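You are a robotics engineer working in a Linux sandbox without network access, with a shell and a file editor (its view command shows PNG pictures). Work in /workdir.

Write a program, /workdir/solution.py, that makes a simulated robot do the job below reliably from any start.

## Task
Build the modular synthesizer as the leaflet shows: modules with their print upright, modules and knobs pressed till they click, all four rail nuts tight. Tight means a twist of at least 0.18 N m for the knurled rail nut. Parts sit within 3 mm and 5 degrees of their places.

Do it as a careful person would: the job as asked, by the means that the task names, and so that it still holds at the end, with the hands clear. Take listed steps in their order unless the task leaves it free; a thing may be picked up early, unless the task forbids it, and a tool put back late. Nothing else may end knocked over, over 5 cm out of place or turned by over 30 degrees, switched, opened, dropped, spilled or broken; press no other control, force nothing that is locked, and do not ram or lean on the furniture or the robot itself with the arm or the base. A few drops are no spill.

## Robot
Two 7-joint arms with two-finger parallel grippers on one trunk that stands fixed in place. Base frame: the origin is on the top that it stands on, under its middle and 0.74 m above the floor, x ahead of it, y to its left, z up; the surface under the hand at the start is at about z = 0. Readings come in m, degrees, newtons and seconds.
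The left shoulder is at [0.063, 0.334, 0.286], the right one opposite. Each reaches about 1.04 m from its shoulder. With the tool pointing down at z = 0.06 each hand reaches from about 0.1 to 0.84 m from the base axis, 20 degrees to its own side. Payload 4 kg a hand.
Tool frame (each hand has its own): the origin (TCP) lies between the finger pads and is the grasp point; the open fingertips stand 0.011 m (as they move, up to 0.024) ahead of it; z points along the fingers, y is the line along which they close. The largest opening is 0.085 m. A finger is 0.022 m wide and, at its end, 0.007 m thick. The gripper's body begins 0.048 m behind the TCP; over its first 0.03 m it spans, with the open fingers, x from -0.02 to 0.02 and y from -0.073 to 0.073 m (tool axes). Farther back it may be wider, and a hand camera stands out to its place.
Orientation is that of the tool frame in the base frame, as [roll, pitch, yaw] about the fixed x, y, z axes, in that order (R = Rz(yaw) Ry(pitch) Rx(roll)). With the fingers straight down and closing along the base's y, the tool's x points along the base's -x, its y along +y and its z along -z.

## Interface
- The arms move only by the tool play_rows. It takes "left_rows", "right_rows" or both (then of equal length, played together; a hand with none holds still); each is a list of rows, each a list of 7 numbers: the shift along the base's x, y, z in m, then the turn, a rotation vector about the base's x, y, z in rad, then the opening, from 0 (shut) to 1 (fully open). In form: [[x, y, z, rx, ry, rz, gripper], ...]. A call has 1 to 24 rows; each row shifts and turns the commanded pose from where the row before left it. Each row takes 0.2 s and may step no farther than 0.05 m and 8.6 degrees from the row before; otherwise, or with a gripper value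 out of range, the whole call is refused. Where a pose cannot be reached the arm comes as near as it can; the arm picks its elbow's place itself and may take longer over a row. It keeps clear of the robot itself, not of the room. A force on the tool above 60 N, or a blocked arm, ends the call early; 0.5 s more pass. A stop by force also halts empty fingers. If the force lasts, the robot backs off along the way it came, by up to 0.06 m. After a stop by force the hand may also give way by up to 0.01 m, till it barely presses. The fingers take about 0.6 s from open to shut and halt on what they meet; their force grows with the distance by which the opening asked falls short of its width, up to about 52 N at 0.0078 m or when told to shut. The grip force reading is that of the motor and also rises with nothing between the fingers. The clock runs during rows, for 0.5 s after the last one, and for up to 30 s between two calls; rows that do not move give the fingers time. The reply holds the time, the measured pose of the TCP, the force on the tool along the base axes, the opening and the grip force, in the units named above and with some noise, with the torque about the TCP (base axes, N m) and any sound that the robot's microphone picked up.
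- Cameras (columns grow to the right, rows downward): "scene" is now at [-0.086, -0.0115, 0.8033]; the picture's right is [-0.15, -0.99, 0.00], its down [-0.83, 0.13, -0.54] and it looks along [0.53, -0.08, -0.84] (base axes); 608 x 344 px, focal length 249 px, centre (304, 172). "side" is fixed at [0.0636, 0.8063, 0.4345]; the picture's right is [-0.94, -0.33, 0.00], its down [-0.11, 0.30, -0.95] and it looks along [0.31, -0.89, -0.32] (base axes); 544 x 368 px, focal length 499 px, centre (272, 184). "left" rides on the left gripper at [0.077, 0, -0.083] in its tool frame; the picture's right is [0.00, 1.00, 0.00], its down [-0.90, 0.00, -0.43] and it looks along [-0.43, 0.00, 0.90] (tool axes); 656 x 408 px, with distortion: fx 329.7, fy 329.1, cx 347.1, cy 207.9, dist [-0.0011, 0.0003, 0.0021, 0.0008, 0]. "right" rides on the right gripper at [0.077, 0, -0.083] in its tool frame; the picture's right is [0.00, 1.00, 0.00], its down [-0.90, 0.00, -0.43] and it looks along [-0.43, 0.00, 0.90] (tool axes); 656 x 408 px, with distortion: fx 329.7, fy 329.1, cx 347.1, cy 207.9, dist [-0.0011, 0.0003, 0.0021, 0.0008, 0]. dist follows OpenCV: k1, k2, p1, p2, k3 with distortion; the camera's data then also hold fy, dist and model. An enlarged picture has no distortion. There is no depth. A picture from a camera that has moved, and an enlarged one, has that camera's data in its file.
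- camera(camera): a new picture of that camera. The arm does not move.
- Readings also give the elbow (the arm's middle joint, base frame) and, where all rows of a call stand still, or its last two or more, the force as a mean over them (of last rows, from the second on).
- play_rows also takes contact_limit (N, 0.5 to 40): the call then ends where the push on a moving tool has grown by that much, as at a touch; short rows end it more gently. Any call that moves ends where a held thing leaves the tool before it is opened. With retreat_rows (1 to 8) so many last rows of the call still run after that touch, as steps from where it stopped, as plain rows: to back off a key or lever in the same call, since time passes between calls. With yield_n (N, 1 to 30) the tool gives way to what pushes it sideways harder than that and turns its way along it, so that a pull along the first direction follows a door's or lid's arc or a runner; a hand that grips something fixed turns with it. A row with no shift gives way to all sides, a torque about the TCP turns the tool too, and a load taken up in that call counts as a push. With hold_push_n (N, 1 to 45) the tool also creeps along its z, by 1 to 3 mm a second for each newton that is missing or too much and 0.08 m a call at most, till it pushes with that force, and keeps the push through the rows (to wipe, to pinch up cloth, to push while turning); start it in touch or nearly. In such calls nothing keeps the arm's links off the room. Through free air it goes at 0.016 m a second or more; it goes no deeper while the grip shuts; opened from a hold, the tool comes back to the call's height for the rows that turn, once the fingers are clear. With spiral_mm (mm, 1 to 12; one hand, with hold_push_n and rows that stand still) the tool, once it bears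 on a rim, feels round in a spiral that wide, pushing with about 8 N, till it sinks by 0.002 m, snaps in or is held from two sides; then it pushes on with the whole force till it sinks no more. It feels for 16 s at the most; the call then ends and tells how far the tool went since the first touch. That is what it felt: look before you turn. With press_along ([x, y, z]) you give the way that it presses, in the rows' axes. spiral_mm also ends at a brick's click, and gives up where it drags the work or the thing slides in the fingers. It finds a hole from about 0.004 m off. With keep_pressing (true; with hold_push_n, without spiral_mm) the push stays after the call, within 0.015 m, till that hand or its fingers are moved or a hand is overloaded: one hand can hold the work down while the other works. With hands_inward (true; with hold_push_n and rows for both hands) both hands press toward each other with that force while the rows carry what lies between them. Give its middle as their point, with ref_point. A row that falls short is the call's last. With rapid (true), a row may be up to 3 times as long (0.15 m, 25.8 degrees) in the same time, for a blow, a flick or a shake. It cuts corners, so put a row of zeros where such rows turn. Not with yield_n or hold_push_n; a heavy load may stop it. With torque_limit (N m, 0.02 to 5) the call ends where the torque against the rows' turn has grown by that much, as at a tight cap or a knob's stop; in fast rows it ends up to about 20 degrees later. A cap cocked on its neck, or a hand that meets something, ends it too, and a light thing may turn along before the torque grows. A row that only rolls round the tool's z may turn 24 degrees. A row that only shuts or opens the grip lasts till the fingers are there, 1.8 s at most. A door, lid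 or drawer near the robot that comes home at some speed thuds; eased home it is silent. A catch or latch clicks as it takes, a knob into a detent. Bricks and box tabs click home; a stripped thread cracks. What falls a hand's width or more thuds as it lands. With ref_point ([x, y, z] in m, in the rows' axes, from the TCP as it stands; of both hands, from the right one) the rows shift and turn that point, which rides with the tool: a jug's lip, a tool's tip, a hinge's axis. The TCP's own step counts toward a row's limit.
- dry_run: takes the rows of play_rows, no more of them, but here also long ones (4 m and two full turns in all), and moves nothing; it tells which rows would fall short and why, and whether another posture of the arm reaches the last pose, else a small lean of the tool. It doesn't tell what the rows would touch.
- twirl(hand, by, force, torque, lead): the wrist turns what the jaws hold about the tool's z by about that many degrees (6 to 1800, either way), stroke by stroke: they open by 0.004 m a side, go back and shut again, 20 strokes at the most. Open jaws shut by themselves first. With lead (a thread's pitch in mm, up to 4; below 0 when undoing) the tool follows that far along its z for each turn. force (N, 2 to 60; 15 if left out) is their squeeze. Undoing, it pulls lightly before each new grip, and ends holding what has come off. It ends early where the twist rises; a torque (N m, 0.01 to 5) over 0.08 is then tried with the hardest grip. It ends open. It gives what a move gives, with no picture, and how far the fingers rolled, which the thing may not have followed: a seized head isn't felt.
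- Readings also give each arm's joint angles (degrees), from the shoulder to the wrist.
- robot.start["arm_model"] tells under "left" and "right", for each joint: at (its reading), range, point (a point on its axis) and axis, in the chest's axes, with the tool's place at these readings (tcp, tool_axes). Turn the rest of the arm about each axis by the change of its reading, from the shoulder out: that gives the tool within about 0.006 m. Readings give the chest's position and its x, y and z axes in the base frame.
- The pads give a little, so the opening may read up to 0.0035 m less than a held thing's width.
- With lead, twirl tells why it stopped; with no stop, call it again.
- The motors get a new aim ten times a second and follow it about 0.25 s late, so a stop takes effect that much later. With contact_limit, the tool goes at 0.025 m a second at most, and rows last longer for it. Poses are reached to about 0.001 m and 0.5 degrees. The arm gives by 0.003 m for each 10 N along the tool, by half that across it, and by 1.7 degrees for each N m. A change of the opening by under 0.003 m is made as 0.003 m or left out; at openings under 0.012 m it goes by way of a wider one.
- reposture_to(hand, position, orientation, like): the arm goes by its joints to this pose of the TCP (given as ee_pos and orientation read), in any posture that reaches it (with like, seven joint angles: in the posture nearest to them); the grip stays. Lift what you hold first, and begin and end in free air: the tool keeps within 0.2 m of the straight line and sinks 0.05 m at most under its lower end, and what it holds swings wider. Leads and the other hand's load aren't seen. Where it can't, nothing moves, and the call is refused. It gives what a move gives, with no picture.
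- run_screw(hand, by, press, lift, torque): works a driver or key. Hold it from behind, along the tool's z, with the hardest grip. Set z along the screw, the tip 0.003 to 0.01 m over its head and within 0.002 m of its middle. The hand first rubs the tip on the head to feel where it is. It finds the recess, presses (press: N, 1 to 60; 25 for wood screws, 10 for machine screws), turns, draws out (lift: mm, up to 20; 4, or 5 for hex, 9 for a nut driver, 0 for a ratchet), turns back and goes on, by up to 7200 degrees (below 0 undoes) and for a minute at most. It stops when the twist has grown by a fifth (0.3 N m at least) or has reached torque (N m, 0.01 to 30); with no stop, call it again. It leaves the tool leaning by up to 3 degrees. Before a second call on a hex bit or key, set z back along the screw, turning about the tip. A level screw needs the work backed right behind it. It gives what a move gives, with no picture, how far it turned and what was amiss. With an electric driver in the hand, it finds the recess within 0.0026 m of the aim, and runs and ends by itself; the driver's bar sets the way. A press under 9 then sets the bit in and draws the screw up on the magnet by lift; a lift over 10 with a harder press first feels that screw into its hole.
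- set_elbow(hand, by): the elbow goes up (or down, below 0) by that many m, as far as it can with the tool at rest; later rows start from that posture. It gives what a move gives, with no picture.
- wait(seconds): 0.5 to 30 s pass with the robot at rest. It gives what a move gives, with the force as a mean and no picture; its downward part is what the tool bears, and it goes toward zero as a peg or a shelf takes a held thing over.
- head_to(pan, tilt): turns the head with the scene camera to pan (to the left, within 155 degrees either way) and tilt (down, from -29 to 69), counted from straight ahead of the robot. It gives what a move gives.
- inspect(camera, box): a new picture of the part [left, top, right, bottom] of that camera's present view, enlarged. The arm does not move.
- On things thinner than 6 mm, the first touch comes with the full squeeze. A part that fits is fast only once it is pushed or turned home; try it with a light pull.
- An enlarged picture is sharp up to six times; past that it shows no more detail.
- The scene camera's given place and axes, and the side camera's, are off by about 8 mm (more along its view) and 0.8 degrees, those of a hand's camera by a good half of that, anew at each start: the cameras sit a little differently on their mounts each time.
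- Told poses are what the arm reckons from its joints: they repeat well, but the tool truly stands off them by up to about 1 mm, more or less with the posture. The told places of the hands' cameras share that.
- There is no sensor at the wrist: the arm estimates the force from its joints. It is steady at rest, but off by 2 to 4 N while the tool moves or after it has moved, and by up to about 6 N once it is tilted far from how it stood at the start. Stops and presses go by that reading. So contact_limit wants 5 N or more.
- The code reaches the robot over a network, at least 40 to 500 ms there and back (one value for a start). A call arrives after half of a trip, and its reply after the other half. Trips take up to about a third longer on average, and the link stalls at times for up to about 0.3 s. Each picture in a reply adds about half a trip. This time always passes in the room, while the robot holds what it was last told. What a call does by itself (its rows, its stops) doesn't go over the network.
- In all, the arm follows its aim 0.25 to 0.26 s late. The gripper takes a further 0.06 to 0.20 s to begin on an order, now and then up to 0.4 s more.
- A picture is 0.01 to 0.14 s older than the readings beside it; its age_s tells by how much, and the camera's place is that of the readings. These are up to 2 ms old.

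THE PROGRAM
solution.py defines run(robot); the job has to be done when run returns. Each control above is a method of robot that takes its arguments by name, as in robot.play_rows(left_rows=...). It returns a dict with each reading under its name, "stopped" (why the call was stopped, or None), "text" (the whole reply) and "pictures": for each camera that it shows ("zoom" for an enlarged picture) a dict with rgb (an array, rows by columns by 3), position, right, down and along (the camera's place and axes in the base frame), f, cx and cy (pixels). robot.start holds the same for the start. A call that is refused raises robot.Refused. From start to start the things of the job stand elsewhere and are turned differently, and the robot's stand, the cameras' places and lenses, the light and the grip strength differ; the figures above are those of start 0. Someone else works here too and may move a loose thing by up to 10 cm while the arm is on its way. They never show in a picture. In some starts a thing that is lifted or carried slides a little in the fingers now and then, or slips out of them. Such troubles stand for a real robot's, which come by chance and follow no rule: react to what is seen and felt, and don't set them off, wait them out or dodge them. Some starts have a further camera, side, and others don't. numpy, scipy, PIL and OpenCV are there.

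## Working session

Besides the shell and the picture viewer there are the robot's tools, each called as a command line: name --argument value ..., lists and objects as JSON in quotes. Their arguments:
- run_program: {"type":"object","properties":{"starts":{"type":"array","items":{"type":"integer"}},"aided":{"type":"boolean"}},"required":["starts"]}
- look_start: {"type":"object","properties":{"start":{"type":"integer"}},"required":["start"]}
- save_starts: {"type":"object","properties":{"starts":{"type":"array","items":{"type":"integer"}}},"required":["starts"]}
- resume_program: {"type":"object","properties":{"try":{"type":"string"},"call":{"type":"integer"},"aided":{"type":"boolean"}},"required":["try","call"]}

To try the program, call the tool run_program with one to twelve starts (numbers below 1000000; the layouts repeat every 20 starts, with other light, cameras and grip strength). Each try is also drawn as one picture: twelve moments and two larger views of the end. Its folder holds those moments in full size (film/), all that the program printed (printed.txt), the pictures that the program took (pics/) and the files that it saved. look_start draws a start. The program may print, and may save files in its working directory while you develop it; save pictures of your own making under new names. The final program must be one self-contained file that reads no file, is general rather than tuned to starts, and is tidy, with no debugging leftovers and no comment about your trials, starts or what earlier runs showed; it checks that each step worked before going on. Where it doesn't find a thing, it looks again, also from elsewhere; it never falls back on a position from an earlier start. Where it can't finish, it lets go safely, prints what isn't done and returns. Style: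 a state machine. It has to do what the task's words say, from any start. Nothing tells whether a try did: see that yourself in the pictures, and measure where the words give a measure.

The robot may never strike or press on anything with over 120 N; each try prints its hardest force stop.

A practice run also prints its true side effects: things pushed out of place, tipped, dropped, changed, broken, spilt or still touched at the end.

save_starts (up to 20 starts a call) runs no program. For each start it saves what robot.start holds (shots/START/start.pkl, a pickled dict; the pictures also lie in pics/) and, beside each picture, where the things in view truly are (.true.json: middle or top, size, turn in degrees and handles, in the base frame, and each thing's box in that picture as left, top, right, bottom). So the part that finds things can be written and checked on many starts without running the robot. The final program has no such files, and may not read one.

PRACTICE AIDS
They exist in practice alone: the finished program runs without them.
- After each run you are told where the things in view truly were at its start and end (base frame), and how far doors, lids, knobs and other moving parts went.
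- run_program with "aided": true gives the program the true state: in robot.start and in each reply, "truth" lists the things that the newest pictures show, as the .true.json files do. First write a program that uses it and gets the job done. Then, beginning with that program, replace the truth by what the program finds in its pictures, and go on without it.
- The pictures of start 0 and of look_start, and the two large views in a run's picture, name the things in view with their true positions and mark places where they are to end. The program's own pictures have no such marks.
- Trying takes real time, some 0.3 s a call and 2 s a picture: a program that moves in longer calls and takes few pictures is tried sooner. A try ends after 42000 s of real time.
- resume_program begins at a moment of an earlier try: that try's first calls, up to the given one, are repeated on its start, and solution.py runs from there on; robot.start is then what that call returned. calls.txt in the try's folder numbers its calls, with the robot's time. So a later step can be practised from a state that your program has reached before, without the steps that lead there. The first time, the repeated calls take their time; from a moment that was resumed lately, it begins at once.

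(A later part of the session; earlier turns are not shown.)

```bash
cd /workdir && ls runs | tail -30 && wc -l src/*.py
```

```text
018_start3
019_start43
019_start47
019_start48
020_start52
020_start53
020_start54
020_start55
020_start56
020_start57
020_start58
020_start59
020_start63
020_start67
020_start68
020_start70
021_start52
022_start56
023_start60
023_start61
023_start62
023_start64
023_start65
023_start66
023_start69
023_start72
023_start74
023_start76
023_start78
023_start90
   143 src/a_geom.py
   277 src/b_view.py
   579 src/c_parts.py
   354 src/d_hand.py
   245 src/e_bench.py
   290 src/f_plan.py
    40 src/g_calib.py
   534 src/h_job.py
  2462 total
```

```bash
cd /workdir && cat src/h_job.py
```

```text
# ---------------------------------------------------------------- the job

State = enum.Enum("State", "LOCATE CALIBRATE SURVEY CHOOSE SEARCH FIND PLAN APPROACH GRASP STAGE ALIGN SEAT PRESS "
                           "TIGHTEN RELEASE CHECK RECOVER LEAVE END")

HEAD_POSES = ((0, 55), (-25, 55), (25, 55), (0, 40), (-45, 60), (45, 60))
CALIBRATION_STATIONS = ((0, 180, 0, 0.34), (-0.06, 90, 0, 0.22), (0.06, 90, 0, 0.22), (0, 180, 22, 0.26),
                        (0.06, 270, 0, 0.22), (-0.06, 270, 0, 0.22))
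SURVEY_SPOTS = ((0.09, 0), (0.11, 0.33), (-0.13, 0.33), (-0.13, -0.33), (0.11, -0.33), (0.06, -0.56), (-0.14, -0.56))
SEARCH_VIEWS = ((180, 22), (100, 5), (260, 5), (140, 35), (220, -5), (180, 0))
PRESS_FORCES = (15, 25, 35, 45, 45)
NUT_PITCH, NUT_TURNS, NUT_TORQUES = 0.001, 6.0, (0.38, 0.3, 0.24)
MEASURED, TWIST_EMPTY, TWIST_LOADED = 2.0, 45, 75
MOST_TROUBLES, MOST_STAGINGS, MOST_STEPS = 50, 5, 900


class Job:
    """The state machine. Each state is the method of its name, and gives the next state."""

    def __init__(self, robot):
        self.rig = Rig(robot)
        self.bench = Bench([hand.shoulder for hand in self.rig.hands])
        self.case = self.bench.case
        self.planner = Planner(self.rig, self.bench)
        self.uncalibrated = [self.rig.right, self.rig.left]
        self.head_poses = list(HEAD_POSES)
        self.surveyed = False
        self.troubles = self.searches = self.misfits = 0
        self.thing = self.hand = self.hold = self.grip = self.place = self.goal = self.last_seen = None
        self.direct = self.clicked = False

    def run(self, state=State.LOCATE):
        for step in itertools.count():
            if step == MOST_STEPS:
                state = State.LEAVE
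            if state is State.END:
                return
            try:
                state = getattr(self, state.name.lower())()
            except Trouble as trouble:
                print(f"{state.name.lower()}: {trouble}")
                self.troubles += 1
                state = State.RECOVER if self.troubles < MOST_TROUBLES else State.LEAVE

    # moving

    def load(self):
        """Points on what the working hand holds, in the tool's frame."""
        return np.zeros((0, 3)) if self.grip is None else apply(inverse(self.grip), self.thing.part.shape())

    def try_travel(self, hand, pose):
        """Brings a hand through free air to a pose, if there is a way. The other hand goes to rest first.

        Where a straight way would wind the arm up, it goes by its joints instead; a load is carried low if it can be.
        """
        if self.rig.working not in (None, hand):
            self.park(self.rig.working)
        self.rig.working = hand
        if self.glide(hand, pose, TWIST_EMPTY if self.grip is None else TWIST_LOADED):
            return True
        if not self.swing(hand, pose) and abs(hand.joints[2]) > 15:
            self.swing(hand, hand.pose)
        return self.glide(hand, pose, np.inf)

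    def glide(self, hand, pose, most_twist):
        way = next((way for way in self.planner.routes(hand, pose, self.load(), most_twist) if hand.can_follow(way)), None)
        if way:
            hand.move(way, rest=3)
            hand.raise_elbow()
        return bool(way)

    def swing(self, hand, pose):
        way, stops = self.planner.swing(hand, pose, self.load()) or (None, None)
        if way is None:
            return False
        if hand.follow(way, rest=1)["stopped"]:
            raise Trouble(f"the {hand.name} hand was stopped as it rose")
        return all(hand.reposture(joints) for joints in stops)

    def travel(self, hand, pose):
        if not self.try_travel(hand, pose):
            raise Trouble(f"the {hand.name} hand has no way there")

    def park(self, hand):
        self.travel(hand, hand.rest)
        self.rig.working = None

    def park_both(self):
        for hand in self.rig.hands:
            self.rig.working = None
            self.park(hand)

    def back_off(self, hand, height=0.05):
        reply = hand.shift(height * way_up(hand.pose), step=0.031, rest=2)
        if reply["stopped"]:
            raise Trouble(f"the {hand.name} hand was stopped: {reply['stopped']}")

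    def look_down(self, point, distance, yaws=(180,), leans=(22,), hands=None):
        """A whole picture of the table round a point, by the nearer hand that gets there; None if none does."""
        hands = hands or sorted(self.rig.hands, key=lambda hand: np.linalg.norm(point - hand.shoulder)
                                - 0.12 * (hand is self.rig.working))
        for hand, yaw, lean in itertools.product(hands, yaws, leans):
            pose = self.planner.within_reach(hand, hand.camera_at(point, distance, pointing(yaw, lean), (0.53, 0.38)))
            if self.planner.ease(hand, pose) > 0 and self.try_travel(hand, pose):
                if self.grip is None and hand.opening < FULL_OPENING:
                    hand.set_opening(FULL_OPENING)
                return hand.look()
        return None

    # getting to know the table

    def locate(self):
        """Finds the case roughly with the head's camera."""
        self.park_both()
        if not self.head_poses:
            return State.LEAVE
        pan, tilt = self.head_poses.pop(0)
        self.rig.call("head_to", pan=pan, tilt=tilt)
        found = self.case.spot(self.rig.scene(), (0.4, 0), 0.55, 0.006)
        if not found:
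            raise Trouble("the case was not seen")
        self.case.pose = found[0]
        self.bench.place_mat(flat(found[0][0, 3] + 0.06, found[0][1, 3], MAT_TOP))
        for hand in self.rig.hands:
            hand.rest = hand.resting_place(np.clip(hand.side * found[0][1, 3] + 0.52, 0.36, 0.6))
        self.park_both()
        return State.CALIBRATE if self.uncalibrated else State.SURVEY

    def calibrate(self):
        """Looks at the empty case from several sides to learn where a hand's camera truly sits."""
        hand, sightings = self.uncalibrated[0], []
        for along, yaw, lean, distance in CALIBRATION_STATIONS:
            target = apply(self.case.pose, (0, 0, CASE_RAIL_TOP)) - along * Y
            pose = self.planner.within_reach(hand, hand.camera_at(target, distance, pointing(yaw, lean), (0.53, 0.42)))
            if not self.try_travel(hand, pose):
                continue
            view = hand.look(self.case.outline() if sightings else None, 0.005)
            fit = sight_empty_case(view, self.case, not sightings)
            if fit.share > 0.6:
                sightings.append((view, fit.pose))
                hand.mount, self.case.pose = solve_mount(self.case, sightings)
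        if len(sightings) < 4:
            raise Trouble(f"the {hand.name} camera did not see the case well")
        self.uncalibrated.remove(hand)
        return State.CALIBRATE if self.uncalibrated else State.SURVEY

    def survey(self):
        """Maps the mat, what stands round it, and the loose parts."""
        self.bench.place_mat(flat(self.case.pose[0, 3] + 0.06, self.case.pose[1, 3], MAT_TOP))
        views = [self.look_down(apply(self.bench.mat, (x, y, 0)), 0.36, (180, 150, 210)) for x, y in SURVEY_SPOTS]
        views = [view for view in views if view]
        self.bench.fit_mat(views)
        for view in views:
            self.bench.take_in(view)
        self.surveyed = True
        return State.CHOOSE

    def choose(self):
        """Picks a loose part for the leaflet's next step."""
        self.thing = None
        self.place = next((place for place in self.case.places if place.filled and not place.fast), None)
        if self.place:
            return State.TIGHTEN
        if not self.case.open_places():
            return State.LEAVE
        self.bench.loose = [thing for thing in self.bench.loose if self.case.open_places(thing.part)]
        part = self.case.open_places()[0].part
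        things = [thing for thing in self.bench.things(part) if thing.failures < 8]
        if not things:
            return State.SEARCH
        self.thing = min(things, key=lambda thing: 0.7 * thing.failures - thing.score
                         + 0.3 * np.linalg.norm(thing.middle - self.case.pose[:3, 3])
                         + 8 * max(0.0, self.bench.beyond_mat(thing.middle) - 0.05))
        self.misfits = 0
        return State.FIND

    def search(self):
        """Looks over the table and the case again, from other sides each time, till the next part shows."""
        if self.searches == len(SEARCH_VIEWS):
            return State.LEAVE
        part = self.case.open_places()[0].part
        yaw, lean = SEARCH_VIEWS[self.searches]
        self.searches += 1
        if self.searches % 2 == 0:
            self.bench.mistaken.clear()
        self.bench.loose = [thing for thing in self.bench.loose if thing.failures < 8]
        spots = [apply(self.bench.mat, (x, y, 0)) for x in (-0.2, -0.04, 0.13) for y in np.arange(-0.56, 0.57, 0.28)]
        near = self.case.pose[:3, 3] if self.last_seen is None else self.last_seen
        for spot in sorted(spots, key=lambda spot: np.linalg.norm(spot - near)):
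            view = self.look_down(spot, 0.3, (yaw, 180), (lean, 10))
            if view:
                self.bench.take_in(view, on_case=True)
            if any(thing.score > 0.55 for thing in self.bench.things(part)):
                break
        return State.CHOOSE

    # taking a part

    def find(self):
        """Looks at the chosen part from close by, to learn just how it lies."""
        thing, part = self.thing, self.thing.part
        stations = self.planner.stations(thing, self.rig.hands)
        hand = next((hand for hand, pose in stations[:8] if self.try_travel(hand, pose)), None)
        if hand is None:
            raise Trouble(f"no camera gets near the {part.name}")
        if hand.opening < 0.06:
            hand.set_opening(FULL_OPENING)
        self.last_seen = thing.middle
        self.bench.take_in(hand.look(), on_case=self.bench.over_case(thing.middle, 0.01))
        if thing not in self.bench.loose:
            return State.CHOOSE
        fit, views = self.measure(hand)
        if fit.share < 0.5 or (part in MODULES and not part.has_colour(views[0], fit.pose)):
            self.bench.doubt(thing, views[0].eye)
            return State.CHOOSE
        place, rise = self.case.place_of(part, fit.pose)
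        if place and (place.filled or place is thing.fitted_at or part is NUT):
            self.bench.loose.remove(thing)
            if not place.filled:
                place.filled, place.fast = True, place is thing.fitted_at and rise < 0.003
                place.turns = float(np.clip(NUT_TURNS + 1 - rise / NUT_PITCH, 0, NUT_TURNS))
            return State.CHOOSE
        thing.pose, thing.score, thing.symmetry, thing.fitted_at = fit.pose, MEASURED, part.symmetry, None
        if part is KNOB and tilt_of(fit.pose) < 20:
            angle = KNOB.pointer(views[-1], fit.pose)
            if angle is not None:
                thing.pose, thing.symmetry = fit.pose @ flat(0, 0, 0, angle), (0,)
            elif len(thing.poor_eyes) < 2:
                thing.poor_eyes.append(views[0].eye)
                return State.FIND
        return State.PLAN

    def measure(self, hand):
        """The chosen part's fit and its pictures; where one leaves doubt, a second is taken from a side that shows it."""
        thing, part = self.thing, self.thing.part
        blockers, floors = self.bench.blockers(thing), self.bench.floors(thing.middle)
        views = [hand.look(thing.outline(), 0.022)]
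        fit = first = part.measure(views, thing.pose, blockers, floors)
        if part.in_doubt(first) and first.share > 0.38:
            asides = (pose for pose in self.planner.side_steps(hand, first.pose) if self.try_travel(hand, pose))
            for _ in itertools.islice(asides, 3):
                views[1:] = [hand.look(apply(first.pose, part.shape(0.05)), 0.022)]
                fit = part.measure(views, first.pose, blockers, floors)
                if fit.share > 0.7 * first.share or first.share < 0.6:
                    break
        return fit, views

    def plan(self):
        modes = ((False, False), (True, False), (True, True))[min(len(self.thing.tried) // 2, 2):]
        plan = next(filter(None, (self.planner.grasp(self.thing, tight, lean) for tight, lean in modes)), None)
        if plan is None:
            self.thing.score = 1.0
            raise Trouble(f"there is no room to take the {self.thing.part.name}")
        self.hand, self.hold, self.direct = plan.hand, plan.hold, plan.direct
        return State.APPROACH

    def approach(self):
        """Brings the open fingers over the part and checks that it is still there."""
        hand, thing = self.hand, self.thing
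        tool = thing.pose @ self.hold.grip
        thing.tried.append((hand, tool))
        self.travel(hand, shifted(tool, HOVER * way_up(tool)))
        hand.set_opening(self.hold.opening)
        view = hand.look(thing.outline(), 0.012)
        fit = thing.part.refine(view, thing.pose, self.bench.blockers(thing))
        if fit.share < 0.4 or (self.hold.straight and fit.doubt > 0.0012):
            thing.score = 1.0
            raise Trouble(f"the {thing.part.name} is not where it was")
        thing.pose = fit.pose
        return State.GRASP

    def grasp(self):
        hand, thing, hold = self.hand, self.thing, self.hold
        tool = thing.pose @ hold.grip
        above = shifted(tool, HOVER * 0.7 * way_up(tool))
        hand.move([above], 0.01, 3)
        hand.settle(above)
        reply = hand.shift(tool[:3, 3] - hand.pose[:3, 3], step=0.004, rest=2, contact_limit=10)
        if np.linalg.norm(hand.pose[:3, 3] - tool[:3, 3]) > 0.003:
            raise Trouble(f"the fingers did not get down to the {thing.part.name}: {reply['stopped']}")
        hand.set_opening(hold.width - 0.001)
        hand.set_opening(0)
        if not hand.holds(hold):
            hand.set_opening(hold.opening)
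            raise Trouble(f"the fingers did not close on the {thing.part.name}")
        miss = inverse(tool) @ hand.pose
        self.grip = hold.grip @ frame(turn(Y, np.degrees(miss[0, 2])), miss[:3, 3] * [1, 0, 1])
        self.bench.take_out(thing)
        self.lift(0.035)
        return State.ALIGN if self.direct else State.STAGE

    def lift(self, height):
        reply = self.hand.shift(height * Z, step=0.012, rest=2)
        if reply["stopped"] or not self.hand.holds(self.hold):
            raise Trouble(f"the {self.thing.part.name} was not lifted: {reply['stopped']}")

    def sight_load(self):
        """Sees how the held part sits in the fingers now; tells whether it shows there."""
        hand, part = self.hand, self.thing.part
        if not hand.holds(self.hold):
            raise Trouble(f"the {part.name} is no longer held")
        view = hand.look(apply(hand.pose, self.load()), 0.012)
        pose = part.in_hand(view, self.grip, self.hold)
        if pose is None:
            return False
        self.grip = inverse(pose) @ view.tool
        angle = KNOB.pointer(view, pose) if part is KNOB and self.thing.stagings < MOST_STAGINGS else None
        if angle is not None and (abs(angle) > 3.5 or len(self.thing.symmetry) > 1):
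            self.grip, self.thing.symmetry = flat(0, 0, 0, -angle) @ self.grip, (0,)
        return True

    def stage(self):
        """Sets the held part on a free spot of the mat, from where it can be taken better."""
        hand, thing, hold = self.hand, self.thing, self.hold
        self.sight_load()
        relief = self.bench.relief()
        takers = self.planner.fitting_holds(thing, relief)
        _, tool = self.planner.staging(hand, thing, self.grip, hold, relief, takers, hand.pose[:3, 3])
        if tool is None:
            self.put_down()
            return State.FIND
        planned = tool @ inverse(self.grip)
        self.travel(hand, shifted(tool, 0.02 * Z))
        self.sight_load()
        lowest = apply(hand.pose, self.load())[:, 2].min() - apply(planned, thing.part.shape())[:, 2].min()
        hand.shift(-Z * min(lowest + 0.0005, 0.021), step=0.003, rest=2, contact_limit=11)
        self.let_go()
        return State.FIND

    def put_down(self):
        """Leaves the held part on a free spot, however it sits in the fingers; failing that, on what lies under it."""
        hand, relief = self.hand, self.bench.relief()
        _, tool = self.planner.staging(hand, self.thing, self.grip, self.hold, relief, [], hand.pose[:3, 3], anyhow=True)
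        if tool is not None:
            self.try_travel(hand, shifted(tool, 0.02 * Z))
        points = np.vstack([self.load(), tool_shape(self.hold.opening, self.hold.width)])
        hand.shift(-Z * max(0.0, relief.gap(apply(hand.pose, points))), step=0.004, contact_limit=14)
        self.let_go()

    def let_go(self):
        """Opens the hand over the table, and notes the part where it is left."""
        thing = self.thing
        thing.pose, thing.score = self.hand.pose @ inverse(self.grip), 1.0
        thing.poor_eyes, thing.tried, thing.stagings = [], [], thing.stagings + 1
        self.hand.set_opening(self.hold.opening)
        self.grip = None
        self.bench.loose.append(thing)
        self.back_off(self.hand)

    # fitting it

    def held_blocks(self, tool):
        return [] if self.grip is None else [block.moved(tool @ inverse(self.grip)) for block in self.thing.part.blocks]

    def sight_case(self, hand):
        """Sees anew where the case stands; where it has been moved, looks for it from higher up."""
        view = hand.look(self.case.outline(), 0.0)
        fit = self.case.refine(view, self.case.pose, self.held_blocks(view.tool))
        if fit.share < 0.45:
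            view = self.look_down(self.case.pose[:3, 3], 0.36, (tool_yaw(hand.pose), 180), (10,), [hand])
            guesses = [self.case.pose] + (self.case.spot(view, self.case.pose[:2, 3], 0.16) if view else [])
            fits = [self.case.refine(view, guess, self.held_blocks(view.tool), 0.012, 3) for guess in guesses if view]
            fit = max([Fit(self.case.pose)] + fits, key=lambda fit: fit.share)
        if fit.share < 0.45:
            raise Trouble("the case was not seen")
        moved = np.abs(apply(fit.pose, RAIL.marks) - apply(self.case.pose, RAIL.marks)).max()
        self.case.pose = fit.pose
        return moved

    def align(self):
        """Holds the part over its place, and sees both in the same camera."""
        hand, thing, part = self.hand, self.thing, self.thing.part
        for _ in range(4):
            symmetry = thing.symmetry
            _, self.place, goal = self.planner.delivery(hand, part, symmetry, self.grip, self.hold, self.bench.relief())
            if self.place is None:
                return State.STAGE
            seat = inverse(self.case.pose) @ goal
            self.travel(hand, shifted(goal @ self.grip, part.overlook * Z))
            if not self.sight_load() and thing.stagings < MOST_STAGINGS:
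                return State.STAGE
            self.sight_case(hand)
            self.goal = self.case.pose @ seat
            if np.abs(self.offsets(part.overlook)).max() < 0.004 and self.askew() < 4 and thing.symmetry == symmetry:
                return State.SEAT
        raise Trouble(f"the {part.name} did not come to rest over its place")

    def offsets(self, height):
        """How far the held part's marks are from where they belong, at that height over its place."""
        marks = self.thing.part.marks
        return apply(self.hand.pose @ inverse(self.grip), marks) - apply(self.goal, marks) - height * Z

    def askew(self):
        return abs(wrap(tool_yaw(self.goal @ self.grip) - tool_yaw(self.hand.pose)))

    def height(self):
        return float(self.offsets(0)[:, 2].mean())

    def seat(self):
        """Lowers the part till it bears, and checks that it went in."""
        hand, part = self.hand, self.thing.part
        entry = shifted(self.goal @ self.grip, part.entry * Z)
        hand.move([entry], 0.01, 3)
        for _ in range(7):
            if np.abs(self.offsets(part.entry)[:, :2]).max() < 0.0005:
                break
            hand.move(sweep(hand.pose, entry, 0, [0.6]), 0.01, 3)
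        text = hand.shift(-Z * (self.height() + 0.001), step=0.003, contact_limit=6)["text"]
        low, high = part.bearing
        text += hand.push(7, -Z, **({"spiral_mm": 4} if part.lying_height and self.height() > high else {}))["text"]
        if not (low < self.height() < high and hand.holds(self.hold)):
            raise Trouble(f"the {part.name} did not go into its place")
        self.clicked = "snap" in text
        if part is KNOB and not self.clicked and self.sight_load() and self.askew() > 4:
            raise Trouble("the knob has turned in the fingers")
        return State.RELEASE if part in (RAIL, NUT) else State.PRESS

    def press(self):
        """Pushes harder by steps till the part clicks."""
        for force in PRESS_FORCES:
            self.clicked = self.clicked or "snap" in self.hand.push(force, -Z)["text"]
        if not self.clicked:
            raise Trouble(f"the {self.thing.part.name} did not click")
        return State.RELEASE

    def release(self):
        """Eases the push off before the fingers open."""
        hand, place = self.hand, self.place
        hand.push(3, -Z, 4)
        hand.set_opening(self.hold.width + RELEASE)
        self.grip = None
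        place.filled, place.fast, place.turns = True, place.part is not NUT, 0.0
        return State.CHECK if place.fast else State.TIGHTEN

    def tighten(self):
        """Turns a nut further down its stud, till it takes the torque at the thread's end."""
        hand, place = self.hand, self.place
        if place.turns > NUT_TURNS + 2 * len(NUT_TORQUES):
            return State.LEAVE
        self.reach_nut()
        torque = NUT_TORQUES[int(np.clip((place.turns - NUT_TURNS) // 2, 0, len(NUT_TORQUES) - 1))]
        reply, turns = hand.twirl(np.clip(NUT_TURNS + 1 - place.turns, 1, 5), torque, NUT_PITCH * (place.turns < NUT_TURNS))
        place.turns += turns
        if "rose to the torque" in reply["text"]:
            place.fast = place.turns > NUT_TURNS - 1
            if not place.fast:
                place.turns = max(place.turns - abs(hand.twirl(-0.5, 0.5, -NUT_PITCH)[1]), 0.0)
                raise Trouble(f"the {place.label} jammed on its stud")
        elif reply["stopped"] or turns < 0.1:
            raise Trouble(f"the {place.label} did not turn: {reply['stopped']}")
        return State.CHECK if place.fast else State.TIGHTEN

    def reach_nut(self):
        """Sets the open fingers evenly round the nut on its stud."""
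        hand, place = self.hand, self.place
        nut = place.pose @ frame(None, Z * NUT_PITCH * max(NUT_TURNS - place.turns, 0))
        tool = self.planner.twirling(hand, self.case.pose @ nut)
        if abs(hand.joints[2]) > TWIST_LOADED:
            self.back_off(hand)
        if np.linalg.norm(hand.pose[:3, 3] - tool[:3, 3]) > 0.012:
            self.travel(hand, shifted(tool, 0.05 * Z))
            hand.set_opening(NUT.width + 0.012)
            self.sight_case(hand)
            if not self.case.shows_fitted(hand.look(tool[:3, 3], 0.04), place, self.case.pose @ nut):
                self.reopen(place)
                raise Trouble(f"the {place.label} is not on its stud")
            tool = self.planner.twirling(hand, self.case.pose @ nut)
            hand.follow([tool], 0.004, contact_limit=10)
        hand.move([tool], 0.01, 3)
        hand.settle(tool, angle=0.5)

    def check(self):
        """Draws the hand up and sees that the part stayed in its place; else it is looked for as a loose one."""
        hand, place = self.hand, self.place
        self.back_off(hand, 0.06)
        self.sight_case(hand)
        goal = self.case.pose @ place.pose
        if not self.case.shows_fitted(hand.look(apply(goal, place.part.shape(0.05)), 0.03), place, goal):
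            self.reopen(place).fitted_at = place
            raise Trouble(f"the {place.label} does not show in its place")
        self.searches = 0
        return State.CHOOSE

    def reopen(self, place):
        place.filled = place.fast = False
        self.thing = Thing(place.part, self.case.pose @ place.pose, MEASURED)
        self.bench.loose.append(self.thing)
        return self.thing

    # when something went wrong

    def recover(self):
        """Gets the hand clear, and goes on from what is in it and under it."""
        if not self.surveyed:
            return State.LOCATE
        hand = self.rig.working or self.hand or self.rig.right
        if self.thing:
            self.thing.failures += 1
        if self.grip is not None and hand.holds(self.hold):
            self.misfits += 1
            if self.misfits > 4:
                self.put_down()
                return State.CHOOSE
            self.lift(0.04)
            return State.ALIGN if self.direct and self.misfits < 3 else State.STAGE
        lost, self.grip = self.grip is not None, None
        if lost:
            hand.set_opening(self.hold.opening)
        self.last_seen = hand.pose[:3, 3] * [1, 1, 0]
        if lost or hand.pose[2, 3] < 0.2:
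            self.back_off(hand)
            view = self.look_down(self.last_seen, 0.3, (tool_yaw(hand.pose), 180), (10, 22), [hand])
            if view:
                self.bench.take_in(view, on_case=True)
        return State.CHOOSE

    def leave(self):
        """Lets go of anything still held, clears both hands away and tells what is not done."""
        try:
            if self.grip is not None:
                self.put_down()
            if self.rig.working:
                self.park(self.rig.working)
        except Trouble as trouble:
            print(f"leave: {trouble}")
        missing = [place.label for place in self.case.places if not place.fast]
        print("Not done: " + ", ".join(missing) if missing else "The synthesizer is built.")
        return State.END


def run(robot):
    Job(robot).run()
```

```bash
cd /workdir && tail -40 runs/023_start62/log.txt | cut -c1-260; cat w/lg.sh; cat w/hooks.py
```

```text
RELEASE [632 t1607 real 2786] offsets [0.2 0.4 5.0]
   [633 t1608.4] r play_4 {'hold_push_n': 3} p[289.7 -290.5 107.8] o[180.0, -1.6, 0.1] F[-0.9, 0.3, 2.2] w0.0256  
TIGHTEN [634 t1610 real 2794] 
   [638 t1680.1] r twirl0 {'by': 1800.0, 'torque': 0.38, 'lead': 1.0} p[290.0 -290.2 103.4] o[-180.0, -0.8, 109.4] F[-1.3, 0.4, 0.2] w0.02  ['fingers rolled: 970.0', 'strokes: 6']
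TIGHTEN [638 t1680 real 2935] 
    refine case v645 [351.1 -150.2 11.2] yaw -90.22 tilt 0.11 moved [0.8 -0.4 -0.1] yaw -0.13 share 0.97 doubt 0.14 
    shows_fitted v646 lower right rail nut True [-1.7 0.1 -0.0][ 0. -0. -0.] share 0.52 
   [647 t1701.3] r play_15 {'contact_limit': 10} p[290.2 -290.5 99.3] o[-179.8, 0.1, 110.0] F[-2.0, -0.3, 2.5] w0.038  
   [652 t1773.5] r twirl0 {'by': 1550.0, 'torque': 0.38, 'lead': 1.0} p[289.9 -291.0 99.4] o[179.9, 0.3, 159.9] F[-0.9, 0.3, 1.7] w0.038  ['fingers rolled: 1030.0', 'strokes: 6']
TIGHTEN [652 t1774 real 3080] 
    refine case v659 [350.3 -149.8 12.1] yaw -90.10 tilt 0.10 moved [-0.7 0.3 0.8] yaw 0.12 share 0.89 doubt 0.19 
    shows_fitted v660 lower right rail nut True [-0.1 -0.2 -0.0][0. 0. 0.] share 0.53 
   [661 t1794.9] r play_15 {'contact_limit': 10} p[289.7 -289.8 97.5] o[179.8, -0.1, 150.1] F[-1.0, 0.9, 1.2] w0.038  
   [666 t1836.7] r twirl0 {'by': 520.0000000000001, 'torque': 0.38, 'lead': 1.0} p[289.3 -291.0 96.8] o[179.8, 0.3, -10.0] F[-1.3, -0.2, 1.3] w0.0384  ['fingers rolled: 520.0', 'strokes: 4']
TIGHTEN [666 t1837 real 3166] 
   [670 t1865.4] r twirl0 {'by': 360.0, 'torque': 0.38, 'lead': 0.0} p[289.7 -291.1 96.7] o[179.7, 0.0, 169.8] F[-1.4, 0.5, 0.3] w0.0384  ['fingers rolled: 360.0', 'strokes: 3']
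TIGHTEN [670 t1865 real 3207] 
    refine case v677 [350.2 -150.0 12.1] yaw -90.12 tilt 0.13 moved [-0.2 -0.2 -0.0] yaw -0.02 share 0.91 doubt 0.18 
    shows_fitted v678 lower right rail nut True [-0.2 0.2 0.0][-0.  0.  0.] share 0.59 
   [679 t1886.9] r play_15 {'contact_limit': 10} p[288.7 -291.0 95.6] o[-179.9, 0.0, 149.8] F[-0.7, 0.6, 1.3] w0.0384  
   [685 t1917.6] r twirl0 {'by': 360.0, 'torque': 0.3, 'lead': 0.0} p[289.1 -291.2 96.7] o[-179.6, 0.0, -29.6] F[-1.3, -0.2, 1.2] w0.038  ['fingers rolled: 360.0', 'strokes: 3']
TIGHTEN [685 t1918 real 3276] 
   [691 t1949.3] r twirl0 {'by': 360.0, 'torque': 0.3, 'lead': 0.0} p[288.9 -290.0 96.2] o[-179.9, -0.1, 149.8] F[-1.0, -0.1, 0.8] w0.038  ['fingers rolled: 360.0', 'strokes: 3']
TIGHTEN [691 t1949 real 3331] 
    refine case v698 [350.3 -150.0 12.1] yaw -90.15 tilt 0.16 moved [0.1 -0.0 0.0] yaw -0.04 share 0.90 doubt 0.18 
    shows_fitted v699 lower right rail nut True [-0.5 0.7 0.0][ 0. -0.  0.] share 0.55 
   [700 t1970.3] r play_15 {'contact_limit': 10} p[288.8 -290.8 96.8] o[-180.0, -0.1, 150.2] F[-0.6, 0.3, 1.3] w0.038  
   [706 t2000.8] r twirl0 {'by': 360.0, 'torque': 0.24, 'lead': 0.0} p[289.6 -290.8 96.6] o[-179.8, 0.0, -29.9] F[-1.1, 0.1, 1.3] w0.038  ['fingers rolled: 360.0', 'strokes: 3']
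TIGHTEN [706 t2001 real 3398] 
   [712 t2032.6] r twirl0 {'by': 360.0, 'torque': 0.24, 'lead': 0.0} p[289.7 -291.8 96.9] o[179.9, 0.1, 150.0] F[-0.2, 0.5, 0.5] w0.038  ['fingers rolled: 360.0', 'strokes: 3']
TIGHTEN [712 t2033 real 3450] 
    refine case v719 [350.3 -150.1 12.1] yaw -90.14 tilt 0.20 moved [0.1 -0.1 0.1] yaw 0.02 share 0.88 doubt 0.19 
    shows_fitted v720 lower right rail nut True [0.2 0.3 0.0][0. 0. 0.] share 0.52 
   [721 t2053.6] r play_15 {'contact_limit': 10} p[289.1 -291.5 96.8] o[-179.9, -0.2, 149.8] F[-1.0, -0.3, 1.0] w0.038  
   [727 t2084.4] r twirl0 {'by': 360.0, 'torque': 0.24, 'lead': 0.0} p[289.5 -290.8 96.8] o[-179.9, 0.1, -30.2] F[-0.7, 0.8, 0.9] w0.038  ['fingers rolled: 360.0', 'strokes: 3']
TIGHTEN [727 t2084 real 3519] 
LEAVE [727 t2084 real 3519] 
   [729 t2089.7] r repos0 {} p[369.5 -424.3 234.2] o[177.6, -1.6, -34.7] F[-1.2, 1.0, 1.5] w0.038  [array([ 53,  -1,  44, 133,   0,  46, -39], dtype=int32), array([  5,   6,  22, 114,   0,  58, -18], dtype=int32), array([  8,   6,  25, 114,   0,  58, -17], dty
   [730 t2092.8] r repos0 {} p[356.0 -599.2 279.8] o[179.9, 0.3, -40.0] F[-1.0, 1.5, 1.4] w0.038  [array([  8,   6,  25, 114,   0,  58, -17], dtype=int32), array([-42,  14,   0,  95,   0,  70,   2], dtype=int32), array([-41,  14,   1,  94,   0,  70,   2], dtyp
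!! Not done: lower right rail nut, upper knob of the oscillator module, lower knob of the oscillator module, upper knob of the wobbler module, upper knob of the filter module, lower knob of the filter module, upper knob of the envelope module, lower knob of th
#!/bin/bash
# lg.sh RUN 'awk-start-regex' lines : brief log
grep -v -e take_in -e set_e0 -e "'hold_push_n': 3" -e 'refine case' -e '^RECOVER' -e '^PLAN' -e '^CHECK' -e '^APPROACH' -e '^GRASP' /workdir/runs/$1/log.txt | awk "/$2/{f=1} f" | head -${3:-100} | sed -e "s/the commanded pose is now the measured one//" -e "s/'hold_push_n'/push/" -e "s/'contact_limit'/lim/" -e 's/ real [0-9]*//' -e 's/stopped in row//' | cut -c1-${4:-200}

import sys as _sys, time as _time, traceback as _tb, builtins as _bi
_N=[0]; _LOG=open('log.txt','w',buffering=1); _T0=_time.time(); VERBOSE=False; RESUME=None; STOP=lambda job,state:False
def log(*a): _bi.print(*a,file=_LOG)
def print(*a): log('!!',*a); _bi.print(*a) if 'done' in a[0] or 'built' in a[0] else 0
def mm(p): return '['+' '.join('%.1f'%(1000*x) for x in np.ravel(p))+']'
def ps(p): return mm(p[:3,3])+' yaw %.2f tilt %.2f'%(yaw_of(p),tilt_of(p))
def dp(d): return mm(d[:3,3])+str(np.round(Rotation.from_matrix(d[:3,:3]).as_rotvec(degrees=True),2))
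_call=Rig.call
def _logged(self,control,**a):
    if control=='reposture_to': _J0=np.int32(self.readings[a['hand']+'_joint angles'])
    try: r=_call(self,control,**a)
    except Trouble as e:
        _N[0]+=1; log('   REFUSED',e); raise
    _N[0]+=1
    if control in('play_rows','twirl','wait','reposture_to','set_elbow'):
        h='left' if 'left_rows' in a or a.get('hand')=='left' else 'right'
        extra=[x for x in r['text'].split('\n') if x and not x.startswith(('left_','right_','chest','head','clock','left joints','right joints','stopped'))]
        opt={k:v for k,v in a.items() if not k.endswith('_rows') and k not in('hand','press_along')}
        n=len(a.get(h+'_rows',[]))
        if control=='set_elbow': extra.append(np.int32(r[h+'_joint angles']))
        if control=='reposture_to': opt={}; extra+=[_J0,np.int32(a['like']),np.int32(r[h+'_joint angles'])]
        if control=='set_elbow': opt={}; extra=extra[-1:]
        if extra or opt or VERBOSE or r['stopped']: log(f"   [{_N[0]} t{r['clock']}] {h[0]} {control[:5]}{n} {opt} p{mm(r[h+'_ee_pos'])} o{r[h+'_orientation']} F{r[h+'_ft_force']} w{r[h+'_gripper_width']} {(r['stopped'] or '').replace('the force on the tool changed by as much as was asked','TOUCH').split('; the commanded')[0][:150]} {extra or ''}")
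        if r.get('pictures') and not _N[0]%50: log('   pictures in reply',list(r['pictures']))
    if control=='dry_run' and 'would fall' in r['text']: log(f'   [{_N[0]}] dry:',r['text'][:170].replace('\n',' '))
    return r
Rig.call=_logged
_look=Hand.look
def _look2(self,*a,**k):
    v=_look(self,*a,**k); v.n=_N[0]; v.tag=_sys._getframe(1).f_code.co_name
    cv2.imwrite('v%04d.png'%v.n,(v.rgb[:,:,::-1]*255+.5).astype(np.uint8))
    _pk.dump(dict(n=v.n,tag=v.tag,hand=self.name,focal=v.focal,centre=v.centre,pose=v.pose,tool=v.tool,mount=self.mount,width=self.width),open('views.pkl','ab'))
    return v
Hand.look=_look2
_LAST=['']; _fp=fit_pose
def fit_pose(views,model,pose,*a,**k):
    f=_fp(views,model,pose,*a,**k)
    if _sys._getframe(1).f_code.co_name=='shows_fitted': _LAST[0]=dp(inverse(pose)@f.pose)+' share %.2f'%f.share
    return f
def _wrap(cls,name,show):
    f=getattr(cls,name)
    def g(self,*a,**k):
        t=_time.process_time(); r=f(self,*a,**k); t=_time.process_time()-t
        try: log('   ',name,show(self,r,*a,**k),'(%.1fs)'%t if t>3 else '')
        except Exception as e: log('   ',name,'logerr',repr(e))
        return r
    setattr(cls,name,g)
for _c in (Module,Rail,RoundPart): _wrap(_c,'measure',lambda s,f,V,g,*a:'v%s %s %s share %.2f'%([v.n for v in V],s.name,ps(f.pose),f.share))
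_wrap(Part,'refine',lambda s,f,v,p,*a:'v%d moved %s yaw %.2f share %.2f'%(v.n,mm(f.pose[:3,3]-p[:3,3]),wrap(yaw_of(f.pose)-yaw_of(p)),f.share))
_wrap(Part,'in_hand',lambda s,p,v,g,h:'v%d %s'%(v.n,None if p is None else dp(inverse(frame(v.tool[:3,:3],apply(v.tool@inverse(g),h.point)))@p@g@frame(None,apply(inverse(g),h.point)))))
_wrap(Case,'refine',lambda s,f,v,p,*a:'case v%d %s moved %s yaw %.2f share %.2f doubt %.2f'%(v.n,ps(f.pose),mm(f.pose[:3,3]-p[:3,3]),wrap(yaw_of(f.pose)-yaw_of(p)),f.share,f.doubt*1000))
_wrap(Case,'shows_fitted',lambda s,r,v,p,g:'v%d %s %s'%(v.n,p.label,r)+' '+_LAST[0])
_wrap(Planner,'grasp',lambda s,p,t,*k:str(k or '')+'None' if p is None else '%s cost %.1f direct %s lean %.0f yaw %.0f'%(p.hand.name,p.cost,p.direct,lean_of(t.pose@p.hold.grip),tool_yaw(t.pose@p.hold.grip)))
_wrap(Bench,'take_in',lambda s,r,v,**k:'v%d '%v.n+' '.join('%s%.1f(%d,%d)'%(t.part.name[:2],t.score,*t.middle[:2]*1000) for t in s.loose))
_wrap(Knob,'pointer',lambda s,r,v,p:'v%d %s'%(v.n,r and round(r)))
def _state(name):
    f=getattr(Job,name)
    def g(self):
        st=State[name.upper()]; dump_job(self,st,_N[0])
        extra=''
        if name=='find': extra=self.thing.part.name+' '+mm(self.thing.middle)
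        if name in('press','tighten','release') and self.grip is not None: extra='offsets '+mm(self.offsets(0))
        if name=='seat': extra=self.place.label+' offsets '+mm(self.offsets(self.thing.part.overlook))
        if name=='choose': extra=' '.join('%s elbow %.2f j%s'%(h.name[0],h.reading('elbow')[2],np.int32(h.reading('joint angles'))) for h in [self.rig.working] if h)
        log('%s [%d t%.0f real %.0f] %s'%(name.upper(),_N[0],self.rig.readings['clock'],_time.time()-_T0,extra))
        if STOP(self,st): return State.END
        r=f(self)
        if name=='calibrate': log('    case',ps(self.case.pose),[dp(inverse(NOMINAL_MOUNT)@h.mount) for h in self.rig.hands])
        return r
    setattr(Job,name,g)
for _s in State:
    if _s.name!='END': _state(_s.name.lower())
def run(robot):
    try:
        if RESUME:
            job,st,n=load_job('/workdir/runs/'+RESUME[0],RESUME[1],RESUME[2] if len(RESUME)>2 else None,robot); assert n==RESUME[1],n
            _N[0]=n; job.rig.readings=robot.start; job.run(st)
        else: Job(robot).run()
    except Exception:
        log(_tb.format_exc()); raise
```

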